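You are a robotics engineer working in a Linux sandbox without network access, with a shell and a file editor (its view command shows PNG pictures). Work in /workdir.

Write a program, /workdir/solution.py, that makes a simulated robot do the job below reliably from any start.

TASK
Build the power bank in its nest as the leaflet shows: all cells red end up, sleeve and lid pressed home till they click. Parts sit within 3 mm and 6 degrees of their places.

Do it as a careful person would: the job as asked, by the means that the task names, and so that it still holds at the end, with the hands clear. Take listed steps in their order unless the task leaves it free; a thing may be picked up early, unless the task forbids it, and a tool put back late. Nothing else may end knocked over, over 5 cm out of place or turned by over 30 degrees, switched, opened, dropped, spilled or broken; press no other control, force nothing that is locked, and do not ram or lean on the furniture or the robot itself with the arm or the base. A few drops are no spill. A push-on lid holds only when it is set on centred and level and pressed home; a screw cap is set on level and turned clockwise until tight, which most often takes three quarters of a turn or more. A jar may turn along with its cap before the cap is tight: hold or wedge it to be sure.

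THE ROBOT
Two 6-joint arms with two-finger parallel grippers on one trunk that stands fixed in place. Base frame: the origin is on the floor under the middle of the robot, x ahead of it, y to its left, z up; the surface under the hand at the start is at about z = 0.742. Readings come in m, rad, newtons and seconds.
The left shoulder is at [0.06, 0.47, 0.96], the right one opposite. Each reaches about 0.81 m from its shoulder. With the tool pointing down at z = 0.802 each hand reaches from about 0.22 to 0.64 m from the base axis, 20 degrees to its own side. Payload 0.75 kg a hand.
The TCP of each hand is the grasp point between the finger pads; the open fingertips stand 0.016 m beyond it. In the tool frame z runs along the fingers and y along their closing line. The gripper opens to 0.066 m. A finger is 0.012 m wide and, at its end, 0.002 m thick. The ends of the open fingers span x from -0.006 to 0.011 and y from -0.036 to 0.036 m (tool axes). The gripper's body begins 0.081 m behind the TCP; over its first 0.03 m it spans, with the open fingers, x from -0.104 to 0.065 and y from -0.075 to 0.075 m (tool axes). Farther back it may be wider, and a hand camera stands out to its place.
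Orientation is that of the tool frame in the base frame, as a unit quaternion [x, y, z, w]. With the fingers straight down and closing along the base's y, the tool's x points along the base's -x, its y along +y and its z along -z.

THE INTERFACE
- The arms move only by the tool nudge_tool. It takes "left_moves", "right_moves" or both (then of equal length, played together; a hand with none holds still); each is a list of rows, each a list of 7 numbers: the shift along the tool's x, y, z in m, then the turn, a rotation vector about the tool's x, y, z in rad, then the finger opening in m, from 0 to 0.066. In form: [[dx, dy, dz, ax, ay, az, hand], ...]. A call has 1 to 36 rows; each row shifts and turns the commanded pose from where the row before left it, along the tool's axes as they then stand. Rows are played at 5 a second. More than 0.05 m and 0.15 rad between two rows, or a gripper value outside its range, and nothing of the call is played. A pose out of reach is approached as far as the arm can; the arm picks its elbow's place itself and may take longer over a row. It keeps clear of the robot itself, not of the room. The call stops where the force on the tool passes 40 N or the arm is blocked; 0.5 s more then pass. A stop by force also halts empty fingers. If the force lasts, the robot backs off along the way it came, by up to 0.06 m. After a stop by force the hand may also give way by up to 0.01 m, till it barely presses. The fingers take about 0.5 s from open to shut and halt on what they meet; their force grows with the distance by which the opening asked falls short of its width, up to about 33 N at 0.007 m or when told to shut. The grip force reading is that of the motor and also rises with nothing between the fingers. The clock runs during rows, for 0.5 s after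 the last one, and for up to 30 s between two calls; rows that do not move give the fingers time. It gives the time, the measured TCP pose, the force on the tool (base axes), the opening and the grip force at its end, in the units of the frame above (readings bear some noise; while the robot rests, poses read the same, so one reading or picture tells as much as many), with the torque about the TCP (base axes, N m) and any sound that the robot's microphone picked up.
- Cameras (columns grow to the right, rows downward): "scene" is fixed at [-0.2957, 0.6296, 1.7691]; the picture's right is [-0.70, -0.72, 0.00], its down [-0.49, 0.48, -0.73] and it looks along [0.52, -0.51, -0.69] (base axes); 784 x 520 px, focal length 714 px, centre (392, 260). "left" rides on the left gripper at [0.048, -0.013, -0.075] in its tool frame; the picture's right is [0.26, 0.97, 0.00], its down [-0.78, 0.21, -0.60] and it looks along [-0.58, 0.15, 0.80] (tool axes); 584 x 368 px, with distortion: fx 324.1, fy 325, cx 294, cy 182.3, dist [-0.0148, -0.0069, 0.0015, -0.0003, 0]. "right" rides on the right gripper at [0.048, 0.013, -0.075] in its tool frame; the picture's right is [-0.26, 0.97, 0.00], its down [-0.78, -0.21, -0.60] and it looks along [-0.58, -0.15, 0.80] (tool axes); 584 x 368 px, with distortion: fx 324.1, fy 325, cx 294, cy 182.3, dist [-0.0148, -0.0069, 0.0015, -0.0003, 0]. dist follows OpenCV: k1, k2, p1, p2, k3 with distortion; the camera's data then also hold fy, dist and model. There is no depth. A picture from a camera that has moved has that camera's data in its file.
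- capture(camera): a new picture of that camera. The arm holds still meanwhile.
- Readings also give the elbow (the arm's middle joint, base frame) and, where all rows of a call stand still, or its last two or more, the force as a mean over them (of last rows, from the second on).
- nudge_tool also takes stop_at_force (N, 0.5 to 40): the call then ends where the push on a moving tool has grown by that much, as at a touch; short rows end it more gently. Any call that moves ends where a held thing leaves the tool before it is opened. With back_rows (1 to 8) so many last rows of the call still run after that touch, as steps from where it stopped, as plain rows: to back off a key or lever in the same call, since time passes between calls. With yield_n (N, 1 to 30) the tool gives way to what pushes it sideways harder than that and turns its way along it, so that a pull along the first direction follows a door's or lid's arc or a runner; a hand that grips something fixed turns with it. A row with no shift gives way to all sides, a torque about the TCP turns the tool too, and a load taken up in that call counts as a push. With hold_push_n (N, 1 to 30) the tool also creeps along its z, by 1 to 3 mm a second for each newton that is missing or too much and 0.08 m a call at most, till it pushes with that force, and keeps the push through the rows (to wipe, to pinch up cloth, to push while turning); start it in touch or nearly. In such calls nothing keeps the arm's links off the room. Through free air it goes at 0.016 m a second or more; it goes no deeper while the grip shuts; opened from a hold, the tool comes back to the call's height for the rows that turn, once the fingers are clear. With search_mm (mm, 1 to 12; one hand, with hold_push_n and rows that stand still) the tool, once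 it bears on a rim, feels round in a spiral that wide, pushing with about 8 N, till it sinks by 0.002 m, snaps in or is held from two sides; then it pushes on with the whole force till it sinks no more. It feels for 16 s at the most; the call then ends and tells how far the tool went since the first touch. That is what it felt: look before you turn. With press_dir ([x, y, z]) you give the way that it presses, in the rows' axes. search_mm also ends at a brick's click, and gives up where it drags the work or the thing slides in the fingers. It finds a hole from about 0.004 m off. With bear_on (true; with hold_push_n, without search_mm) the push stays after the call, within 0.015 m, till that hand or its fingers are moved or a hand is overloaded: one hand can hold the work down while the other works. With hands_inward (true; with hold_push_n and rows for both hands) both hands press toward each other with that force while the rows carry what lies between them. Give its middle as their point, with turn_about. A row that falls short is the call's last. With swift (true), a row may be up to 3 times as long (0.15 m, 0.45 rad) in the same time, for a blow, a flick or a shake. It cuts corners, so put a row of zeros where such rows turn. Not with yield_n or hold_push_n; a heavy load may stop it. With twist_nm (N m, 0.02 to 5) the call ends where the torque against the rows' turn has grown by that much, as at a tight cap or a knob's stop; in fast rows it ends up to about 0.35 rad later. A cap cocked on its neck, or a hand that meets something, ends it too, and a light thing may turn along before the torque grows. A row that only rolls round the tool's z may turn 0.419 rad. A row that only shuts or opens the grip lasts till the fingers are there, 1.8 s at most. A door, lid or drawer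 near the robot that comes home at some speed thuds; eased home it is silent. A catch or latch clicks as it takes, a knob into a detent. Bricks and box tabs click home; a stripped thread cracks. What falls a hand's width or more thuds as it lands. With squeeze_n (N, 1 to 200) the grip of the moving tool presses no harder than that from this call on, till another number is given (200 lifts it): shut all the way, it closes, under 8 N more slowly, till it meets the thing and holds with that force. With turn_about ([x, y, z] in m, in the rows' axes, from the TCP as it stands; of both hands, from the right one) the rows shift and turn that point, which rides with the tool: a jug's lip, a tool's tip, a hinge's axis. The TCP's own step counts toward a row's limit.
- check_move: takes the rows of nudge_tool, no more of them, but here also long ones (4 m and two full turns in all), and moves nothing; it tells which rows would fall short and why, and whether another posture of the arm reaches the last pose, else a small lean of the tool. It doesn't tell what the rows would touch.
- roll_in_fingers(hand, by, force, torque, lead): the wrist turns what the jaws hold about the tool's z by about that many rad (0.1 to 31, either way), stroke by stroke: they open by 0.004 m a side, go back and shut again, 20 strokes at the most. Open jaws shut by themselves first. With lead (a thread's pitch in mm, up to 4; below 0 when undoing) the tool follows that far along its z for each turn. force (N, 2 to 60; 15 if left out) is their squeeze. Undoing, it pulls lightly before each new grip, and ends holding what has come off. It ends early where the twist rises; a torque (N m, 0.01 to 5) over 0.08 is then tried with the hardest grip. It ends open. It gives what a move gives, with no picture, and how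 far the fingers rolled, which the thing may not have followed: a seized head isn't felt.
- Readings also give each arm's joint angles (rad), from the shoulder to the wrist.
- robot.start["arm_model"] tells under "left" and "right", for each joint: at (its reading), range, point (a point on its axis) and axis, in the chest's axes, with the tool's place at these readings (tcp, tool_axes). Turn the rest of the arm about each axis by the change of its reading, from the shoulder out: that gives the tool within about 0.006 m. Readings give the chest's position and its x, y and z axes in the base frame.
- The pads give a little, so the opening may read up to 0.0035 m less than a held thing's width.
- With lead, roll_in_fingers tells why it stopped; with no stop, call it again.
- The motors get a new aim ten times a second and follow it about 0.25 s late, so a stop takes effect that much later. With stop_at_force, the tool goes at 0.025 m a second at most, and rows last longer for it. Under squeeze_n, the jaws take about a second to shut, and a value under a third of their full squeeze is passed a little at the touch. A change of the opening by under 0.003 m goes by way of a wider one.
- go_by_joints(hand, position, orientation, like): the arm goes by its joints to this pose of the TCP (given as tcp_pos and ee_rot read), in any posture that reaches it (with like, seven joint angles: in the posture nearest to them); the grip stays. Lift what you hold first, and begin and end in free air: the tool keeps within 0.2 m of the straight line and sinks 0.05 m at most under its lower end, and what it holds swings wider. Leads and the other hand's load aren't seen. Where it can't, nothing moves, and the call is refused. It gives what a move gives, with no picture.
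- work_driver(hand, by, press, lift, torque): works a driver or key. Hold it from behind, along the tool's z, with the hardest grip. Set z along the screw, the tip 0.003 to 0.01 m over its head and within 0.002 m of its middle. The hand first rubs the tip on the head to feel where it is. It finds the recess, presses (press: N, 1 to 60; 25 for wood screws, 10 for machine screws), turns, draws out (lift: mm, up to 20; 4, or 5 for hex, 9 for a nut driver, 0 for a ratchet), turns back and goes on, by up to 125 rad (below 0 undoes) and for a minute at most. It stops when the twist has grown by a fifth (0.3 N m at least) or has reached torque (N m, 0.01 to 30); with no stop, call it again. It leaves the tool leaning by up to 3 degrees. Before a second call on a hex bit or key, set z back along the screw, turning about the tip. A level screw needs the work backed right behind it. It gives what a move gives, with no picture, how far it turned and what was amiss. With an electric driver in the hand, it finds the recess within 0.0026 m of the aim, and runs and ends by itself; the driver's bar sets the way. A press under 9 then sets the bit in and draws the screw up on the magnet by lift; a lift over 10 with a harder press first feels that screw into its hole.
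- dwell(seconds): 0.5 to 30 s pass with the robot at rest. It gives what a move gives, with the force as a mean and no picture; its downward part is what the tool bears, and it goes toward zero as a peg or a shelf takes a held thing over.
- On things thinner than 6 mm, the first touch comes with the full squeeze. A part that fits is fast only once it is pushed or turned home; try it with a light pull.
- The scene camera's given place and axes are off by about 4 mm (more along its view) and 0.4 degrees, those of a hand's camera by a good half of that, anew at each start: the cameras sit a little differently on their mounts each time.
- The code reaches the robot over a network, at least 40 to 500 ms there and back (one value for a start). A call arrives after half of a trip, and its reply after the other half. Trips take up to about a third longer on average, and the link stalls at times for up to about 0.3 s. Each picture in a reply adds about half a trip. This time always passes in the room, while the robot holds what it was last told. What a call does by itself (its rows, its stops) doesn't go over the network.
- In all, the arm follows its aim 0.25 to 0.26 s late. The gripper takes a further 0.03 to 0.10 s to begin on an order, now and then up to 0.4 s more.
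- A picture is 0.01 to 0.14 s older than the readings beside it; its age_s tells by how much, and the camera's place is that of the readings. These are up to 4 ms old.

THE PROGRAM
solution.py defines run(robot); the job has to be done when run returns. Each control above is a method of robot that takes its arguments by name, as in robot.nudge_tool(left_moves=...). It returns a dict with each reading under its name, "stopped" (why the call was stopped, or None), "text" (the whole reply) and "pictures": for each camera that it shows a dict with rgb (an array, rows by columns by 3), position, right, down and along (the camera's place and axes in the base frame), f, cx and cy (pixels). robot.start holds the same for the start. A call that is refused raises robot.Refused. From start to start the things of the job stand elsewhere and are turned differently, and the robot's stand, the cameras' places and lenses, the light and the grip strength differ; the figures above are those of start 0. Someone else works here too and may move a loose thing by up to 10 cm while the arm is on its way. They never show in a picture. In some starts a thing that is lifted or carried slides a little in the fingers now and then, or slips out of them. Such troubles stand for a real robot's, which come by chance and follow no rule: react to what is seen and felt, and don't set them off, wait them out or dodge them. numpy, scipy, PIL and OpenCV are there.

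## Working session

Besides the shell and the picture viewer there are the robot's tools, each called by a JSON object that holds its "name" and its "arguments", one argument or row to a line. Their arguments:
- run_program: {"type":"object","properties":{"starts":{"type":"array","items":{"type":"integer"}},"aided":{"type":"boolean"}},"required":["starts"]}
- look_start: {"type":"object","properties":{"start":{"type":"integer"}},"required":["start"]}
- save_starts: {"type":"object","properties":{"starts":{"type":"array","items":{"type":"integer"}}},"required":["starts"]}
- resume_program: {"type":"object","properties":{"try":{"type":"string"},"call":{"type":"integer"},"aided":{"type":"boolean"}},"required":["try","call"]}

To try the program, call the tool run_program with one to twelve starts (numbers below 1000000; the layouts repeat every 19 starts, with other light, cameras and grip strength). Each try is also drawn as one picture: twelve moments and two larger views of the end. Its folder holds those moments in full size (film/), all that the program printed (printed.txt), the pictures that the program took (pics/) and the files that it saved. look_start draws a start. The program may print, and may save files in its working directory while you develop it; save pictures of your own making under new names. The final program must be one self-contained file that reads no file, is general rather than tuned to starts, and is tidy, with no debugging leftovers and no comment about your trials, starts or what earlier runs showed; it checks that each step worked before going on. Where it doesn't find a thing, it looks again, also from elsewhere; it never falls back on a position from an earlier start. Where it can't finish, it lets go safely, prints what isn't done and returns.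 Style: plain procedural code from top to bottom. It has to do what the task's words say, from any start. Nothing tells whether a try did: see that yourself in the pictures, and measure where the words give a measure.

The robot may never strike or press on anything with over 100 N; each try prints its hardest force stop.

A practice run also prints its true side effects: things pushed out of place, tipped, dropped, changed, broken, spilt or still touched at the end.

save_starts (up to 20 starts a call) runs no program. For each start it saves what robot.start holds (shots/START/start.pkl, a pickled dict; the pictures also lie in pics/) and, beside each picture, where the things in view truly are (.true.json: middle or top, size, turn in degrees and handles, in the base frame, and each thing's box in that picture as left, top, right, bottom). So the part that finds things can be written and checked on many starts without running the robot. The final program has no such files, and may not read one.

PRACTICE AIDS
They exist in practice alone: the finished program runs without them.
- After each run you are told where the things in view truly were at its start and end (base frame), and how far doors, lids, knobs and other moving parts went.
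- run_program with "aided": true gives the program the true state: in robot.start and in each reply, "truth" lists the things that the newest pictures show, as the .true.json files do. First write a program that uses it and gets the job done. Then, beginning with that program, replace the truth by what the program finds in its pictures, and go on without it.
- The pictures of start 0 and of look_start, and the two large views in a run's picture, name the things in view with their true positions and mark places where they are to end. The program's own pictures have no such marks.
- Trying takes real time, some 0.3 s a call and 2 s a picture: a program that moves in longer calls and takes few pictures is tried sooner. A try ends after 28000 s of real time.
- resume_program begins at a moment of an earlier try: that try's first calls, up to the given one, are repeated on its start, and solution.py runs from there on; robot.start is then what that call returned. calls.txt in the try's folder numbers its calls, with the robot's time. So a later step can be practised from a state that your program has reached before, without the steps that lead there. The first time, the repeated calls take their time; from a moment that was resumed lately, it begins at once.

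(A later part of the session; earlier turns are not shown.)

View /workdir/v/a.png

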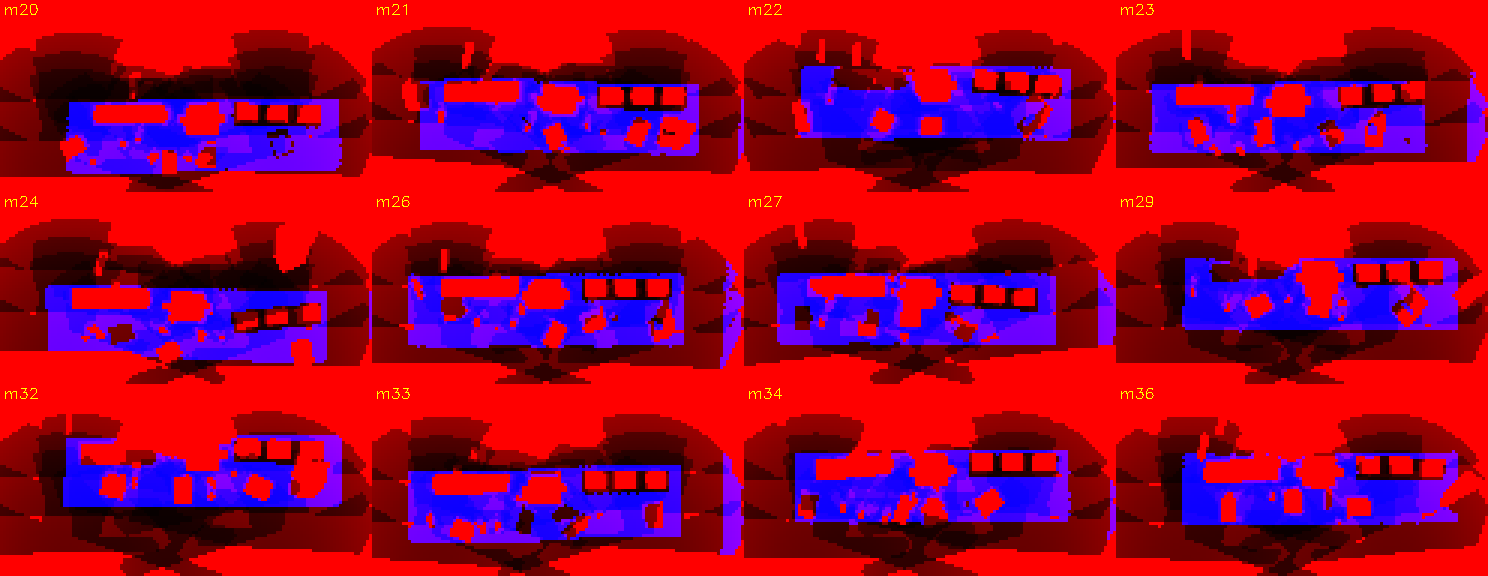

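```bash
cd /workdir; wc -l src/*.py; cat src/a_geom.py src/b_shape.py src/c_parts.py
```

```text
   85 src/a_geom.py
  140 src/b_shape.py
  172 src/c_parts.py
   68 src/d_kin.py
  193 src/e_vision.py
  118 src/f_belief.py
  110 src/g_motion.py
   50 src/h_look.py
  100 src/i_room.py
  116 src/j_plan.py
  145 src/k_handle.py
  224 src/l_find.py
  135 src/m_search.py
   26 src/o_main.py
 1682 total
import itertools
from functools import lru_cache
from types import SimpleNamespace as Record

import cv2
import numpy as np
from scipy.linalg import block_diag
from scipy.spatial import ConvexHull
from scipy.spatial.transform import Rotation

# ----------------------------------------------------------------------------
# Geometry. Poses are 4 x 4 matrices in the base frame, lengths are in metres.
# ----------------------------------------------------------------------------

MM = 0.001
DEG = np.pi / 180
UP = np.array([0.0, 0.0, 1.0])


def unit(v):
    v = np.asarray(v, float)
    return v / np.maximum(np.linalg.norm(v, axis=-1, keepdims=True), 1e-12)


def turn(rotvec):
    return cv2.Rodrigues(np.asarray(rotvec, float))[0]


def rotvec_of(R):
    return Rotation.from_matrix(R).as_rotvec()


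def pose(position=(0, 0, 0), R=np.eye(3)):
    T = np.eye(4)
    T[:3, :3], T[:3, 3] = R, position
    return T


def level(position, yaw=0.0):
    return pose(position, turn(UP * yaw))


def inv(T):
    return pose(-T[:3, :3].T @ T[:3, 3], T[:3, :3].T)


def apply(T, points):
    return np.asarray(points) @ T[:3, :3].T + T[:3, 3]


def moved(T, step):
    """T shifted by step[:3] and turned about its own origin by step[3:], in base axes."""
    step = np.r_[step, 0, 0, 0][:6]
    return pose(T[:3, 3] + step[:3], turn(step[3:]) @ T[:3, :3])


def raised(T, height):
    """Takes one pose or a stack of them."""
    T = np.array(T)
    T[..., 2, 3] += height
    return T


def step_between(A, B):
    return np.r_[B[:3, 3] - A[:3, 3], rotvec_of(B[:3, :3] @ A[:3, :3].T)]


def yaw_of(T):
    return np.arctan2(T[1, 0], T[0, 0])


def tilt_of(T):
    return np.arccos(np.clip(T[2, 2], -1, 1))


def wrap(angle):
    return (angle + np.pi) % (2 * np.pi) - np.pi


def size(v):
    return float(np.linalg.norm(v))


def some_of(rows, count):
    return rows[np.linspace(0, len(rows) - 1, min(len(rows), count)).astype(int)]
# ----------------------------------------------------------------------------
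# Shapes. A shape is a list of pieces, given in millimetres: edges that show in
# a picture, and convex solids that hide what lies behind them. The origin is
# the middle of the underside, and x runs along the long side.
# ----------------------------------------------------------------------------

BRIGHTER, DARKER, EITHER = 1, -1, 0
CORNERS = ((1, 1), (-1, 1), (-1, -1), (1, -1))


def rim(x, y, length, width, radius, z, inside=EITHER, weight=1.0):
    """The level outline of a rounded rectangle; `inside` tells how it looks against the outside."""
    hx, hy = length / 2 - radius, width / 2 - radius
    points, normals = [], []
    for k, (sx, sy) in enumerate(CORNERS):
        corner = np.array([x + sx * hx, y + sy * hy])
        if radius > 1.4:
            n = int(radius * 0.6 + 1.5)
            for a in (k + (np.arange(n) + 0.5) / n) * np.pi / 2:
                normals.append(np.array([np.cos(a), np.sin(a)]))
                points.append(corner + radius * normals[-1])
        side = np.array([x, y]) + np.array(CORNERS[(k + 1) % 4]) * (hx, hy) - corner
        normal = np.array([-np.sin(k * np.pi / 2), np.cos(k * np.pi / 2)])
        n = int(size(side) / 2.3 + 0.3)
        for s in (np.arange(n) + 0.8) / (n + 0.6):
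            normals.append(normal)
            points.append(corner + radius * normal + s * side)
    P, N = np.array(points), np.array(normals)
    one = np.ones(len(P))
    return [("edges", np.c_[P * MM, z * MM * one, -N[:, 1], N[:, 0], 0 * one, -N, 0 * one,
                            inside * one, weight * one])]


def ring(x, y, diameter, z, inside=EITHER, weight=1.0):
    return rim(x, y, diameter, diameter, diameter / 2, z, inside, weight)


def hull(corners):
    """The convex solid spanned by some corners: its planes, and the corners themselves."""
    corners = np.array(corners) * MM
    planes = np.unique(ConvexHull(corners).equations.round(6), axis=0)
    return [("solid", (planes * (1, 1, 1, -1), corners))]


def solid(x, y, length, width, radius, z0, z1):
    """An upright prism over a rounded rectangle."""
    n = 0 if radius <= 0 else 4 if 2 * radius >= width else 1
    corners = [(x + sx * (length / 2 - radius) + radius * np.cos(a),
                y + sy * (width / 2 - radius) + radius * np.sin(a), z)
               for k, (sx, sy) in enumerate(CORNERS) for z in (z0, z1)
               for a in (k + np.linspace(0, 1, n + 1)) * np.pi / 2]
    return hull(np.unique(np.round(corners, 6), axis=0))


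def line(start, end, inward, inside=EITHER, weight=1.0):
    start, end = np.array(start, float), np.array(end, float)
    n = int(size(end - start) / 2.3 + 1)
    rows = np.tile(np.r_[start, unit(end - start), unit(inward), inside, weight], (n, 1))
    rows[:, :3] = (start + np.outer((np.arange(n) + 0.8) / (n + 0.6), end - start)) * MM
    return [("edges", rows)]


def walls(length, width, thickness, z0, z1, radius=0.0):
    """Four walls, by their outer size."""
    pieces = []
    for s in (1, -1):
        pieces += solid(s * (length - thickness) / 2, 0, thickness, width - radius, 0, z0, z1)
        pieces += solid(0, s * (width - thickness) / 2, length - radius, thickness, 0, z0, z1)
    return pieces


def flanks(x, y, length, width, radius, z0, z1, inside=EITHER, weight=1.0):
    """The two upright outlines of a prism, which depend on where it is seen from."""
    return [("flanks", np.r_[np.array([x, y, length, width, radius, z0, z1]) * MM, inside, weight])]


def cloud_on(form):
    """Points that cover the faces of a shape's solids."""
    pitch, points = max(4 * MM, form["radius"] / 30), [form["corners"]]
    for corners in form["solids"]:
        for a, b, c in corners[ConvexHull(corners).simplices]:
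            n = int(max(size(b - a), size(c - a), size(c - b)) / pitch) + 1
            i, j = np.triu_indices(n + 1)
            points.append(a + np.outer(i / n, b - a) + np.outer(1 - j / n, c - a))
    points = np.vstack(points)
    return points[np.unique(np.floor(points / pitch), axis=0, return_index=True)[1]]


def shape(pieces):
    """Gathers pieces into arrays. An edge row is: point, tangent, inward, inside, weight."""
    of = {kind: [data for k, data in pieces if k == kind] for kind in ("edges", "solid", "flanks")}
    solids = [corners for _, corners in of["solid"]]
    corners = np.vstack(solids)
    middle = (corners.min(axis=0) + corners.max(axis=0)) / 2
    return {"edges": np.vstack(of["edges"] or [np.zeros((0, 11))]), "flanks": of["flanks"],
            "planes": np.vstack([planes for planes, _ in of["solid"]]),
            "first": np.cumsum([0] + [len(planes) for planes, _ in of["solid"][:-1]]),
            "solids": solids, "corners": corners, "low": corners.min(axis=0), "high": corners.max(axis=0),
            "middle": middle, "radius": np.linalg.norm(corners - middle, axis=1).max()}


def edges_seen_from(form, eye):
    """A shape's edge rows together with its flanks as they stand for an eye in the shape's frame."""
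    rows = [form["edges"]]
    for x, y, length, width, radius, z0, z1, inside, weight in form["flanks"]:
        centres = (x, y) + np.array(CORNERS) * (length / 2 - radius, width / 2 - radius) - eye[:2]
        away = np.linalg.norm(centres, axis=1)
        ahead = np.arctan2(y - eye[1], x - eye[0])
        n = int((z1 - z0) / (2.3 * MM) + 0.3)
        if size((x, y) - eye[:2]) < 0.55 * np.hypot(length, width) or n == 0:
            continue
        for side in (1, -1):
            bearing = wrap(np.arctan2(centres[:, 1], centres[:, 0]) - ahead)
            bearing += side * np.arcsin(np.minimum(radius / away, 1))
            k = np.argmax(side * bearing)
            normal = side * np.array([-np.sin(ahead + bearing[k]), np.cos(ahead + bearing[k])])
            row = np.r_[eye[:2] + centres[k] + radius * normal, 0, UP, -normal, 0, inside, weight]
            rows.append(np.tile(row, (n, 1)))
            rows[-1][:, 2] = z0 + (z1 - z0) * (np.arange(n) + 0.8) / (n + 0.6)
    return np.vstack(rows)


def hidden(form, T, eye, points, grow=-0.08 * MM):
    """Which points the shape at T hides from the eye."""
    planes, first = form["planes"], form["first"]
    normals = planes[:, :3] @ T[:3, :3].T
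    room = planes[:, 3] + grow - normals @ (eye - T[:3, 3])
    speed = (points - eye) @ normals.T
    at = room / np.where(np.abs(speed) < 1e-12, 1e-12, speed)
    enters = np.maximum.reduceat(np.where(speed < 0, at, 0), first, axis=1)
    leaves = np.minimum.reduceat(np.where(speed >= 0, at, 1), first, axis=1)
    return (np.maximum(enters, 0) < np.minimum(leaves, 1)).any(axis=1)


def distance_to(form, T, points, most=30 * MM):
    """About how near the points come to the shape at T; negative if one lies inside."""
    local = apply(inv(T), points)
    near = local[((local > form["low"] - most) & (local < form["high"] + most)).all(axis=1)]
    outside = near @ form["planes"][:, :3].T - form["planes"][:, 3]
    return np.maximum.reduceat(outside, form["first"], axis=1).min(initial=most)
# ----------------------------------------------------------------------------
# The kit, the things around it and the gripper, as shapes.
# ----------------------------------------------------------------------------

TABLE = 0.742
SIDES = (1, -1)
POCKETS = [(x, y) for x in (-22, 0, 22) for y in (-11, 11)]
SWITCH = (0, -11.5)
TIP = np.array([3.6, 0, 16.0]) * MM
TIP_HALF_WIDTH = 4.9 * MM
WIDE_OPEN = 66 * MM


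def block(x, y, length, width, radius, z0, z1, inside=EITHER, weight=1.0):
    return solid(x, y, length, width, radius, z0, z1) + rim(x, y, length, width, radius, z1, inside, weight)


def cylinder(diameter, height, weight=1.0):
    radius = diameter / 2
    return (block(0, 0, diameter, diameter, radius, 0, height, EITHER, weight) + ring(0, 0, diameter, 0)
            + flanks(0, 0, diameter, diameter, radius, 0, height))


def nest_shape():
    """The nest's origin is the middle of its plate's top; the yellow stripe lies toward -y."""
    pieces = block(0, 0, 110, 92, 5, -6.5, -0.9, BRIGHTER) + rim(0, -40.35, 60.6, 8.3, 0, 0)
    for k in SIDES:
        pieces += solid(k * 66, 0, 22, 23.5, 0, -6.5, -3.7) + solid(k * 68, 0, 9, 9, 4.5, -3.7, -1)
        pieces += line((k * 77, -11, -3.7), (k * 77, 11, -3.7), (-k, 0, 0), BRIGHTER)
        for m in SIDES:
            pieces += line((k * 57, m * 11.75, -3.7), (k * 76, m * 11.75, -3.7), (0, -m, 0), BRIGHTER)
            pieces += block(k * 41.8, m * 23.65, 4.75, 18.8, 0, 0, 3.2, BRIGHTER, 0.5)
            pieces += block(k * 30.7, m * 30.55, 14.7, 4.75, 0, 0, 3.2, BRIGHTER, 0.5)
    return shape(pieces)


def cap_shape():
    return shape(block(0, 0, 76, 54, 3.5, 0, 7) + rim(0, 0, 76, 54, 3.5, 0, EITHER, 0.5)
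                 + rim(0, 0, 72.3, 50.2, 2.2, 13) + rim(0, 0, 69.4, 47.5, 0, 13, DARKER)
                 + rim(0, 0, 69.4, 47.5, 0, 7, BRIGHTER, 0.5) + walls(72.3, 50.2, 1.4, 7, 13, 1))


def green_shape():
    pieces = block(0, 0, 67.5, 45.6, 2.2, 0, 1.6)
    for x, y in POCKETS:
        pieces += ring(x, y, 9.5, 2.46, BRIGHTER)
    return shape(pieces)


def cage_shape():
    pieces = (rim(0, 0, 68, 46, 2.5, 36, BRIGHTER) + rim(0, 0, 68, 46, 2.5, 0, BRIGHTER, 0.3)
              + flanks(0, 0, 68, 46, 2.5, 0, 36, BRIGHTER) + walls(68, 46, 2.3, 0, 36, 2)
              + solid(0, 0, 66, 2.6, 0, 0, 36))
    for x, y in POCKETS:
        pieces += rim(x, y, 19.35, 19.35, 0, 36, DARKER)
    for k in SIDES:
        pieces += solid(k * 11, 0, 2.6, 44, 0, 0, 36) + block(k * 11, 0, 4, 4, 2, 36, 79.5, BRIGHTER)
        pieces += flanks(k * 11, 0, 4, 4, 2, 36, 79, EITHER, 0.7)
    return shape(pieces)


def cell_shape():
    return shape(cylinder(18.3, 63.6, 0.5) + block(0, 0, 15.65, 15.65, 7.825, 63.6, 64.5, EITHER, 2)
                 + ring(0, 0, 8, 65))


def blue_shape():
    pieces = block(0, 0, 66, 44, 2.3, 0, 1.6)
    for k in SIDES:
        pieces += ring(k * 11, 0, 5.6, 1.6, DARKER, 2) + block(k * 27, 0, 4.9, 36, 0, 1.6, 6.7)
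        pieces += rim(k * 27, 0, 4.9, 36, 0, 1.6, DARKER, 0.5)
    return shape(pieces)


def red_shape():
    pieces = (block(0, 0, 66, 44, 2.3, 0, 1.6) + block(-22, -11, 9.5, 9.5, 0, 1.6, 2.4)
              + block(22, -11, 9, 9, 0, 1.6, 5.7) + block(*SWITCH, 7.9, 7.9, 0, 1.6, 3.65, BRIGHTER)
              + block(*SWITCH, 4.8, 4.8, 2.4, 3.65, 7.35, DARKER))
    for k in SIDES:
        pieces += ring(k * 11, 0, 5.55, 1.6, DARKER, 2) + block(k * 19, 12, 14.7, 7.25, 0, 1.6, 10.1, BRIGHTER)
    return shape(pieces)


def button_shape():
    return shape(cylinder(12, 10) + block(0, 0, 9.9, 9.9, 4.95, 10, 11.5))


def sleeve_shape():
    return shape(rim(0, 0, 76, 53.9, 4.2, 79.4, BRIGHTER) + rim(0, 0, 72.75, 50.7, 2.7, 79.4, DARKER)
                 + rim(0, 0, 76, 53.9, 4.2, 0, EITHER, 0.7) + flanks(0, 0, 76, 53.9, 4.2, 0, 79.4)
                 + walls(76, 54, 1.6, 0, 79.4, 3))


def lid_shape():
    pieces = block(0, 0, 76, 54, 4.3, 4, 13) + solid(0, 0, 72, 50, 2, 0, 4) + ring(*SWITCH, 14.5, 13, DARKER)
    for k in SIDES:
        pieces += rim(k * 19, 12, 15.25, 7.8, 0, 13, DARKER)
    for k in range(4):
        pieces += ring(14.2 + 4.57 * k, -12, 2.9, 13, BRIGHTER)
    return shape(pieces)


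def stand_shape():
    pieces = block(0, 0, 250, 44, 5, 0, 23)
    for k in range(6):
        pieces += ring(40 * k - 100, 0, 20, 23, DARKER)
    return shape(pieces)


def leaflet_shape():
    """A tent card whose printed face looks toward -y."""
    return shape(hull([(k * 210, y, z) for k in SIDES for y, z in ((-96, 0), (96, 0), (0, 265))]))


def finger_solids(side, gap):
    """A finger's blade and its root, in the tool frame; `gap` is the opening in millimetres."""
    blade = [(-1.3, 0, 16), (8.5, 0, 16), (-1.3, 2.2, 16), (8.5, 2.2, 16), (-26, 6.4, -50), (22, 6.4, -50),
             (-22, 27, -50), (22, 27, -50), (-16, 21.5, -30), (17.8, 21.5, -30)]
    root = [(x, y, z) for x, z in ((-26, -50), (-22, -78), (22, -78), (31, -56), (31, -46), (20, -34))
            for y in (6.4, 28)]
    return [piece for part in (blade, root) for piece in hull([(x, side * (y + gap / 2), z) for x, y, z in part])]


@lru_cache(64)
def jaws_shape(gap):
    pieces = []
    for k in SIDES:
        y = k * gap / 2
        pieces += finger_solids(k, gap)
        pieces += line((-1.3, y - k * 0.1, 16), (-14.05, y + k * 3.35, -20), (0.3, k, 0), DARKER)
        pieces += line((8.52, y + k * 2.2, 16), (14.85, y + k * 15.25, -15), (-1, 0, -0.3), DARKER)
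        pieces += line((-0.3, y - k * 0.1, 16), (7.5, y - k * 0.1, 16), (0, k, -1), DARKER, 2)
    return shape(pieces)


def hand_shape():
    """The gripper without its fingers: rail, camera, front bracket and wrist."""
    return shape(solid(-3, 0, 68, 152, 0, -108, -75) + solid(48, 0, 38, 50, 0, -100, -67)
                 + solid(-82, 0, 74, 52, 0, -145, -94) + solid(-12, 0, 76, 76, 0, -215, -105))


HAND = hand_shape()


def kind(form, colour, width=0, tips=(), folds=1, fair=0.6, good=0.75, foot=(-0.5, 1), marks=()):
    """`width` is gripped with the fingertips at one of the heights `tips`. The thing looks the same
    after 1 / `folds` of a turn. A fit needs a support of `fair` where the thing is expected, and of
    `good` elsewhere. `foot` is its likely height over the mat with the doubt of that, and `marks`
    are points of a telling colour."""
    return Record(form=form, cloud=cloud_on(form), colour=colour, width=width * MM, tips=np.array(tips) * MM,
                  folds=folds, fair=fair, good=good, foot=np.array(foot) * MM, marks=marks)


def dots(colour, xs, ys, z):
    return [(colour, np.array([(x, y, z) for x in xs for y in ys]) * MM)]


ROUND = 24
KINDS = {
    "nest": kind(nest_shape(), "grey", good=0.7, foot=(6.4, 0.5), marks=dots("yellow", (-20, 0, 20), (-40.4,), 0)),
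    "stand": kind(stand_shape(), "grey", folds=2, good=0.87),
    "cage": kind(cage_shape(), "grey", 46, (18,), 2, good=0.82),
    "lid": kind(lid_shape(), "dark", 54, (5.5,), fair=0.5),
    "green": kind(green_shape(), "green", 45.6, (-1.5,), 2, foot=(12, 4)),
    "blue": kind(blue_shape(), "blue", 44, (-3, 0), 2, good=0.68, foot=(13, 4)),
    "red": kind(red_shape(), "red", 44, (-2.5, 0), foot=(12, 4)),
    "sleeve": kind(sleeve_shape(), "teal", 54, (55, 35), 2, good=0.65),
    "cap": kind(cap_shape(), "dark", 54, (2.5, 4.5), 2, fair=0.42, good=0.62),
    "cell": kind(cell_shape(), "green", 18.3, (52, 44, 34), ROUND, fair=0.5, good=0.66, foot=(1.5, 3),
                 marks=dots("red", (-4.2, 4.2), (-4.2, 4.2), 64.5)),
    "button": kind(button_shape(), "orange", 12, (4,), ROUND, fair=0.5, good=0.66),
}
```

```bash
cd /workdir; cat src/d_kin.py src/e_vision.py src/f_belief.py
```

```text
# ----------------------------------------------------------------------------
# Kinematics. Joints: waist, shoulder, elbow, forearm roll, wrist bend, wrist roll.
# ----------------------------------------------------------------------------

HANDS = ("left", "right")
SHOULDER = {"left": np.array([0.06, 0.47, 0.96]), "right": np.array([0.06, -0.47, 0.96])}
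UPPER_ARM, FOREARM, WRIST_TO_TCP, ELBOW_CRANK = 0.30594, 0.3, 0.1997, 0.1974
LOWEST = np.array([-3.054, -1.815, 0.1974, -3.054, -1.832, -3.054])
HIGHEST = np.array([3.054, 1.2217, 3.106, 3.054, 2.199, 3.054])


def about_y(a):
    return np.array([[np.cos(a), 0, np.sin(a)], [0, 1, 0], [-np.sin(a), 0, np.cos(a)]])


def about_z(a):
    return np.array([[np.cos(a), -np.sin(a), 0], [np.sin(a), np.cos(a), 0], [0, 0, 1]])


def chain(hand, q):
    """The tool's pose, and each joint's axis with a point on it."""
    waist = about_z(q[0])
    elbow = SHOULDER[hand] + waist @ about_y(q[1] + ELBOW_CRANK) @ UP * UPPER_ARM
    forearm = waist @ about_y(q[1] + q[2])
    wrist = elbow + forearm[:, 2] * FOREARM
    bent = forearm @ about_z(q[3]) @ about_y(q[4])
    tool = pose(wrist + bent[:, 2] * WRIST_TO_TCP, bent @ about_z(q[5]))
    axes = np.array([UP, waist[:, 1], waist[:, 1], forearm[:, 2], bent[:, 1], bent[:, 2]])
    return tool, axes, np.array([SHOULDER[hand], SHOULDER[hand], elbow, wrist, wrist, wrist])


def tool_at(hand, q):
    return chain(hand, q)[0]


def jacobian(hand, q):
    tool, axes, points = chain(hand, q)
    return tool, np.c_[np.cross(axes, tool[:3, 3] - points), axes].T


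def joints_for(hand, T):
    """The joint angles for a tool pose or a stack of poses, elbow up; NaN where it is too far away."""
    x, y, z = np.moveaxis(T[..., :3, 3] - T[..., :3, 2] * WRIST_TO_TCP - SHOULDER[hand], -1, 0)
    bend = (x * x + y * y + z * z - UPPER_ARM ** 2 - FOREARM ** 2) / (2 * UPPER_ARM * FOREARM)
    bend = np.where(np.abs(bend) <= 1, np.arccos(np.clip(bend, -1, 1)), np.nan)
    lean = np.arctan2(np.hypot(x, y), z) - np.arctan2(FOREARM * np.sin(bend), UPPER_ARM + FOREARM * np.cos(bend))
    waist, pitch = np.arctan2(y, x), lean + bend
    cw, sw, cp, sp = np.cos(waist), np.sin(waist), np.cos(pitch), np.sin(pitch)
    forearm = np.array([[cw * cp, sw * cp, -sp], [-sw, cw, 0 * cw], [cw * sp, sw * sp, cp]])
    R = np.einsum("ij...,...jk->ik...", forearm, T[..., :3, :3])
    return np.stack([waist, lean - ELBOW_CRANK, bend + ELBOW_CRANK, np.arctan2(R[1, 2], R[0, 2]),
                     np.arccos(np.clip(R[2, 2], -1, 1)), np.arctan2(R[2, 1], -R[2, 0])], axis=-1)


def joints_near(hand, q, T, angle_error):
    """Sharpens coarse joint angles by a reading of the tool's pose."""
    weight = np.repeat([1 / (0.05 * MM), 1 / angle_error], 3)
    for _ in range(2):
        tool, J = jacobian(hand, q)
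        q = q + np.linalg.lstsq(np.r_[J * weight[:, None], np.eye(6) / 0.001],
                                np.r_[step_between(tool, T) * weight, np.zeros(6)], rcond=None)[0]
    return q


def joints_read(reply, hand):
    q = np.array(reply[hand + "_joint angles"])[[0, 1, 3, 4, 5, 6]] * ((-1, 1, 1, -1, 1, -1) if hand == "left" else 1)
    T = pose(reply[hand + "_tcp_pos"], Rotation.from_quat(reply[hand + "_ee_rot"]).as_matrix())
    return joints_near(hand, q, T, 0.001)
# ----------------------------------------------------------------------------
# Pictures: laying a shape's edges onto the edges that a picture shows.
# ----------------------------------------------------------------------------

GAMMA = 2.2
BEARINGS = 16


def view_of(picture):
    """A picture with its lens. Edges are measured in linear light, where blur does not shift them."""
    light = (((np.arange(256) + 0.5) / 256) ** GAMMA).astype("f4")[picture["rgb"]]
    axes = np.array([picture["right"], picture["down"], picture["along"]]).T
    grey = picture["rgb"].astype("f4").mean(axis=2)
    grain = np.median(np.abs(cv2.Laplacian(cv2.GaussianBlur(grey, (0, 0), 0.6), cv2.CV_32F)))
    return Record(rgb=picture["rgb"], light=cv2.GaussianBlur(light, (0, 0), 0.6), faint=0.8 + 0.5 * grain,
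                  stated=pose(picture["position"], Rotation.from_matrix(axes).as_matrix()),
                  focal=np.array([picture["f"], picture.get("fy", picture["f"])]),
                  centre=np.array([picture["cx"], picture["cy"]]) - 0.5,
                  dist=np.array(picture.get("dist", np.zeros(5)), float), evidence={}, colours={})


def project(view, points):
    p = (points - view.pose[:3, 3]) @ view.pose[:3, :3]
    x, y = np.moveaxis(np.clip(p[..., :2] / np.maximum(p[..., 2:], MM), -2, 2), -1, 0)
    k1, k2, p1, p2, k3 = view.dist
    r = x * x + y * y
    gain = 1 + r * (k1 + r * (k2 + r * k3))
    bent = (x * gain + 2 * p1 * x * y + p2 * (r + 2 * x * x), y * gain + p1 * (r + 2 * y * y) + 2 * p2 * x * y)
    return np.stack(bent, axis=-1) * view.focal + view.centre


def in_picture(view, pixels, border=4):
    height, width = view.rgb.shape[:2]
    return (pixels > border).all(axis=-1) & (pixels < (width - 1 - border, height - 1 - border)).all(axis=-1)


def sample(image, pixels):
    grid = pixels.astype("f4").reshape(len(pixels), -1, 2)
    values = cv2.remap(image, grid, None, cv2.INTER_LINEAR, borderMode=cv2.BORDER_REPLICATE)
    return values.reshape(pixels.shape[:-1] + (-1,))


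def pick(image, pixels, *layer):
    """The values of the nearest pixels."""
    u, v = (np.clip(pixels[..., k] + 0.5, 0, image.shape[-1 - k] - 1).astype(int) for k in (0, 1))
    return image[(*layer, v, u)]


def unhidden(view, points, blinds):
    """Which points lie in the picture and behind none of the blinds: (shape, pose, growth)."""
    eye = view.pose[:3, 3]
    seen = in_picture(view, project(view, points))
    nearer = points + 1.5 * MM * unit(eye - points)
    for form, T, grow in blinds:
        middle = apply(T, form["middle"]) - eye
        rays = nearer - eye
        along = np.clip(rays @ middle / (rays * rays).sum(axis=1), 0, 1)
        near = seen & (np.linalg.norm(rays * along[:, None] - middle, axis=1) < form["radius"] + grow)
        if near.any():
            seen[near] = ~hidden(form, T, eye, nearer[near], grow)
    return seen


def visible_edges(view, form, T, blinds):
    """The shape's edge rows that the camera can see, and their share of all that face it."""
    eye = view.pose[:3, 3]
    rows = edges_seen_from(form, apply(inv(T), eye))
    rows = rows[~hidden(form, T, eye, apply(T, rows[:, :3]))]
    seen = unhidden(view, apply(T, rows[:, :3]), blinds)
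    return rows[seen], seen.sum() / max(len(seen), 1)


def outline(view, rows, T):
    """Edge rows in the picture: pixels, inward normals, and the pixels' motion per step of the pose."""
    points, axes = apply(T, rows[:, :3]), view.pose[:3, :3]
    p = (points - view.pose[:3, 3]) @ axes
    flow = (axes.T[:2] - (p[:, :2] / p[:, 2:])[:, :, None] * axes[:, 2]) * (view.focal / p[:, 2:])[:, :, None]
    tangent = np.einsum("nij,nj->ni", flow, rows[:, 3:6] @ T[:3, :3].T)
    inward = np.einsum("nij,nj->ni", flow, rows[:, 6:9] @ T[:3, :3].T)
    normal = unit(np.c_[-tangent[:, 1], tangent[:, 0]])
    normal[(normal * inward).sum(axis=1) < 0] *= -1
    motion = np.concatenate([flow, np.cross((points - T[:3, 3])[:, None], flow)], axis=2)
    return project(view, points), normal, motion


def nearest_edges(view, pixels, normal, inside, reach):
    """For each pixel: how far along its normal the best edge lies, and how distinct it is (0 to 1)."""
    s = np.arange(-reach - 1.5, reach + 1.6, 0.5)
    across = pixels[:, None] + s[:, None] * normal[:, None]
    profile = sum(sample(view.light, across + k * normal[:, None, ::-1] * (1, -1)) for k in (-1.2, 0, 1.2)) / 3
    profile *= 255 / GAMMA * profile.mean(axis=(1, 2), keepdims=True) ** (1 / GAMMA - 1)
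    slope = profile[:, 2:] - profile[:, :-2]
    strength = np.sqrt((slope * slope).mean(axis=2))
    middle = strength[:, 1:-1]
    peak = (middle >= strength[:, :-2]) & (middle > strength[:, 2:]) & (middle > view.faint)
    peak &= inside[:, None] * slope[:, 1:-1].mean(axis=2) > -0.3 * middle
    score = peak * middle / (middle + 8) * np.exp(-0.5 * (s[2:-2] / (0.6 * reach)) ** 2)
    i, k = np.arange(len(pixels)), score.argmax(axis=1)
    before, at, after = strength[i, k], strength[i, k + 1], strength[i, k + 2]
    offset = s[k + 2] + np.clip(0.25 * (before - after) / np.minimum(before - 2 * at + after, -1e-6), -0.5, 0.5)
    return offset, (score[i, k] > 0) * (at / (at + 3 * view.faint)) ** 2


def evidence_maps(view, slack):
    """Per bearing, how surely an edge that brightens that way lies within `slack` pixels of each pixel."""
    if not view.evidence:
        smooth = cv2.GaussianBlur(view.rgb.astype("f4"), (0, 0), 0.8)
        gx, gy = (cv2.Sobel(smooth, cv2.CV_32F, *d, scale=1 / 8) for d in ((1, 0), (0, 1)))
        xx, yy, xy = (cv2.transform(g, np.full((1, 3), 1 / 3)) for g in (gx * gx, gy * gy, gx * gy))
        strength, angle = np.sqrt(xx + yy), 0.5 * np.arctan2(2 * xy, xx - yy)
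        c, s = np.cos(angle), np.sin(angle)
        here = np.indices(angle.shape, dtype="f4")
        beside = [cv2.remap(strength, here[1] + k * c, here[0] + k * s, cv2.INTER_LINEAR) for k in (1, -1)]
        ridge = (strength >= np.maximum(*beside)) * strength ** 2 / (strength ** 2 + (2.5 * view.faint) ** 2)
        brightens = (gx.mean(axis=2) * c + gy.mean(axis=2) * s) / (strength + 1e-6)
        maps = []
        for a in np.arange(BEARINGS) * 2 * np.pi / BEARINGS:
            agree = c * float(np.cos(a)) + s * float(np.sin(a))
            maps.append(ridge * np.clip(8 * np.abs(agree) - 6.7, 0, 1) * (agree * brightens > -0.3))
        view.evidence[0] = (np.array(maps) * 255).astype("u1")
    if slack not in view.evidence:
        disc = cv2.getStructuringElement(cv2.MORPH_ELLIPSE, (2 * slack + 1, 2 * slack + 1))
        maps = np.array([cv2.GaussianBlur(cv2.dilate(m, disc), (0, 0), 0.6 * slack) for m in view.evidence[0]])
        maps[:, (0, -1)] = maps[:, :, (0, -1)] = 0
        view.evidence[slack] = np.r_[maps, np.maximum(maps, np.roll(maps, BEARINGS // 2, axis=0))]
    return view.evidence[slack]


def likely_poses(view, rows, T, spread, count):
    """Scores a grid of poses within the covariance `spread` of T; gives the best as (score, pose)."""
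    rows = some_of(rows, 90)
    pixels, normal, motion = outline(view, rows, T)
    root = np.linalg.cholesky(spread + 1e-12 * np.eye(6))
    across = np.einsum("ni,nij->nj", normal, motion) @ root
    _, sway, ways = np.linalg.svd(across / np.sqrt(len(rows)), full_matrices=False)
    pitch = 1.2
    while np.prod(2 * np.round(2.6 * sway / pitch) + 1) > 12000:
        pitch *= 1.15
    axes = [np.arange(-n, n + 1) * pitch / max(s, 1e-9) for s, n in zip(sway, np.round(2.6 * sway / pitch))]
    grid = np.stack(np.meshgrid(*axes), axis=-1).reshape(-1, len(axes))
    grid = grid[(grid * grid).sum(axis=1) < 3.3 ** 2]
    steps = grid @ ways @ root.T
    maps = evidence_maps(view, int(min(round(pitch), 5)))
    bearing = np.arctan2(normal[:, 1], normal[:, 0]) + np.pi * (rows[:, 9] == DARKER)
    layer = np.round(bearing * BEARINGS / (2 * np.pi)).astype(int) % BEARINGS + BEARINGS * (rows[:, 9] == EITHER)
    evidence = pick(maps, pixels + np.tensordot(steps, motion, (1, 2)), layer)
    score = evidence @ rows[:, 10] / (255 * rows[:, 10].sum()) - 0.004 * (grid * grid).sum(axis=1)
    best = []
    while len(best) < count and score.max() > 0:
        k = score.argmax()
        best.append((score[k], moved(T, steps[k])))
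        score[np.linalg.norm((grid - grid[k]) * sway, axis=1) < 2.1 * pitch] = 0
    return best


def refine(view, form, start, T, spread, blinds, reaches=(3.5, 2.5, 2.0, 1.5)):
    """Fits a shape from `start`, held near T by the covariance `spread`; None if too little of it shows.

    The answer gives the pose, the share of the visible edges that the picture bears out, and the
    picture's own knowledge of the pose as an information matrix and a gradient."""
    hold, fitted = np.linalg.inv(spread + 1e-12 * np.eye(6)), start
    for i, reach in enumerate(reaches):
        if i % 2 == 0:
            rows, shown = visible_edges(view, form, fitted, blinds)
        if len(rows) < 12:
            return None
        pixels, normal, motion = outline(view, rows, fitted)
        offset, distinct = nearest_edges(view, pixels, normal, rows[:, 9], reach)
        J, step = np.einsum("ni,nij->nj", normal, motion), np.zeros(6)
        for scale in (reach, reach / 2, reach / 3):
            weight = distinct * rows[:, 10] / (1 + ((offset - J @ step) / scale) ** 2) ** 2
            weight /= 0.25 ** 2 + 0.04 ** 2 * weight.sum()
            knowledge = J.T @ (J * weight[:, None])
            step = np.linalg.solve(knowledge + hold, J.T @ (weight * offset) + hold @ step_between(fitted, T))
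        fitted, miss = moved(fitted, step), offset - J @ step
    borne = np.minimum(distinct / 0.2, 1) / (1 + (miss / 0.7) ** 4)
    away = step_between(T, fitted)
    return Record(pose=fitted, support=borne @ rows[:, 10] / rows[:, 10].sum(), shown=shown,
                  knowledge=knowledge, gradient=J.T @ (weight * miss), surprise=np.sqrt(away @ hold @ away))


def locate(view, form, T, spread, blinds, tries=3):
    """The best fit of a shape that is expected at T with the covariance `spread`, or None."""
    rows, _ = visible_edges(view, form, T, blinds)
    if len(rows) < 12:
        return None
    _, normal, motion = outline(view, rows, T)
    J = np.einsum("ni,nij->nj", normal, motion)
    starts = [T]
    if np.einsum("ni,ij,nj->", J, spread, J) / len(J) > 1.2 ** 2:
        starts += [start for _, start in likely_poses(view, rows, T, spread, tries)]
    fits = [refine(view, form, start, T, spread, blinds) for start in starts]
    return max(filter(None, fits), key=lambda fit: fit.support - 0.004 * fit.surprise ** 2, default=None)
# ----------------------------------------------------------------------------
# Belief. One Kalman filter holds the errors of both arms and of all things.
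# Each arm has 24 of them: joint zeros, camera mount, base, and a small wobble
# of the tool that fades as the arm moves on. Each thing has six.
# ----------------------------------------------------------------------------

def spread_of(shift, angle):
    """A pose covariance from standard deviations in millimetres and degrees."""
    return np.diag(np.r_[np.broadcast_to(shift, 3) * MM, np.broadcast_to(angle, 3) * DEG] ** 2)


WOBBLE = spread_of(0.2, 0.08)
ARM_SPREAD = block_diag(np.eye(6) * (2 * DEG) ** 2, spread_of(3, 0.3), spread_of(2.5, 0.3), WOBBLE)


def carried_to(origin, point):
    """Turns a step about `origin` into the same step about `point`."""
    X = np.eye(6)
    X[:3, 3:] = np.cross(np.eye(3), point - origin).T
    return X


def tool_pose(arm, joints=None):
    """Where the tool truly is at these motor angles; at the present ones if none are given."""
    return moved(arm.base @ tool_at(arm.hand, (arm.joints if joints is None else joints) + arm.zeros), arm.wobble)


def motor_angles(arm, T):
    """The motor angles that truly put the tool at T; takes one pose or a stack of them."""
    wobbled = np.array(T)
    wobbled[..., :3, 3] -= arm.wobble[:3]
    wobbled[..., :3, :3] = turn(-arm.wobble[3:]) @ wobbled[..., :3, :3]
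    return joints_for(arm.hand, inv(arm.base) @ wobbled) - arm.zeros


def pose_of(thing):
    """A thing's pose in the base frame. While it is held, its own record is in the tool frame."""
    return tool_pose(thing.holder) @ thing.pose if thing.holder else thing.pose


def tool_errors(job, arm, point):
    """How the filter's errors move a point that rides on the tool."""
    tool, J = jacobian(arm.hand, arm.joints + arm.zeros)
    rows = np.zeros((6, len(job.spread)))
    X = carried_to(tool[:3, 3], point)
    rows[:, arm.slot:arm.slot + 24] = np.c_[X @ J, np.zeros((6, 6)), carried_to(SHOULDER[arm.hand], point), X]
    return rows


def errors_in_view(job, arm, thing):
    """How the filter's errors move a thing against this arm's camera."""
    point, tool = pose_of(thing)[:3, 3], tool_pose(arm)
    rows = -tool_errors(job, arm, point)
    rows[:, arm.slot + 6:arm.slot + 12] = -carried_to((tool @ arm.mount)[:3, 3], point) @ np.kron(np.eye(2), tool[:3, :3])
    if thing.holder:
        rows += tool_errors(job, thing.holder, point)
    if thing.slot is not None:
        axes = tool_pose(thing.holder)[:3, :3] if thing.holder else np.eye(3)
        rows[:, thing.slot:thing.slot + 6] = np.kron(np.eye(2), axes)
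    return rows


def believe(job, thing, T, spread, holder=None):
    """Starts a thing's estimate anew."""
    own = slice(thing.slot, thing.slot + 6)
    thing.pose, thing.holder = T, holder
    job.spread[own, :] = job.spread[:, own] = 0
    job.spread[own, own] = spread


def believe_on(job, thing, base, offset, spread):
    """Starts a thing's estimate at an offset from another thing, whose errors it then shares."""
    believe(job, thing, base.pose @ offset, spread)
    own, other = slice(thing.slot, thing.slot + 6), slice(base.slot, base.slot + 6)
    X = carried_to(base.pose[:3, 3], thing.pose[:3, 3])
    job.spread[own, :] += X @ job.spread[other, :]
    job.spread[:, own] += job.spread[:, other] @ X.T


def doubt(job, thing, spread):
    """Allows for a thing having been shifted a little."""
    job.spread[thing.slot:thing.slot + 6, thing.slot:thing.slot + 6] += spread


def set_joints(job, arm, joints):
    keep = np.exp(-size(joints - arm.joints) / 0.5)
    own = slice(arm.slot + 18, arm.slot + 24)
    arm.joints, arm.wobble = joints, arm.wobble * keep
    job.spread[own, :] *= keep
    job.spread[:, own] *= keep
    job.spread[own, own] += (1 - keep * keep) * WOBBLE


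def correct(job, errors):
    for arm in job.arms.values():
        zeros, mount, base, wobble = errors[arm.slot:arm.slot + 24].reshape(4, 6)
        shoulder = pose(SHOULDER[arm.hand])
        arm.zeros, arm.mount, arm.wobble = arm.zeros + zeros, moved(arm.mount, mount), arm.wobble + wobble
        arm.base = moved(shoulder, base) @ inv(shoulder) @ arm.base
    for thing in job.things:
        if thing.pose is not None:
            thing.pose = moved(thing.pose, errors[thing.slot:thing.slot + 6])


def absorb(job, view, thing, fit):
    """Takes a fit into the filter. A second pass and some added doubt make up for large corrections."""
    seen = inv(view.pose) @ fit.pose
    rows = errors_in_view(job, view.arm, thing)
    gain = job.spread @ rows.T @ np.linalg.inv(np.eye(6) + fit.knowledge @ rows @ job.spread @ rows.T)
    total = np.zeros(len(job.spread))
    for _ in range(2):
        miss = step_between(pose_of(thing), view.pose @ seen) + rows @ total
        errors = gain @ (fit.knowledge @ miss + fit.gradient) - total
        correct(job, errors)
        total += errors
        view.pose = tool_pose(view.arm) @ view.arm.mount
    job.spread -= gain @ fit.knowledge @ rows @ job.spread
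    job.spread = (job.spread + job.spread.T) / 2 + np.diag((0.04 * total) ** 2)
```

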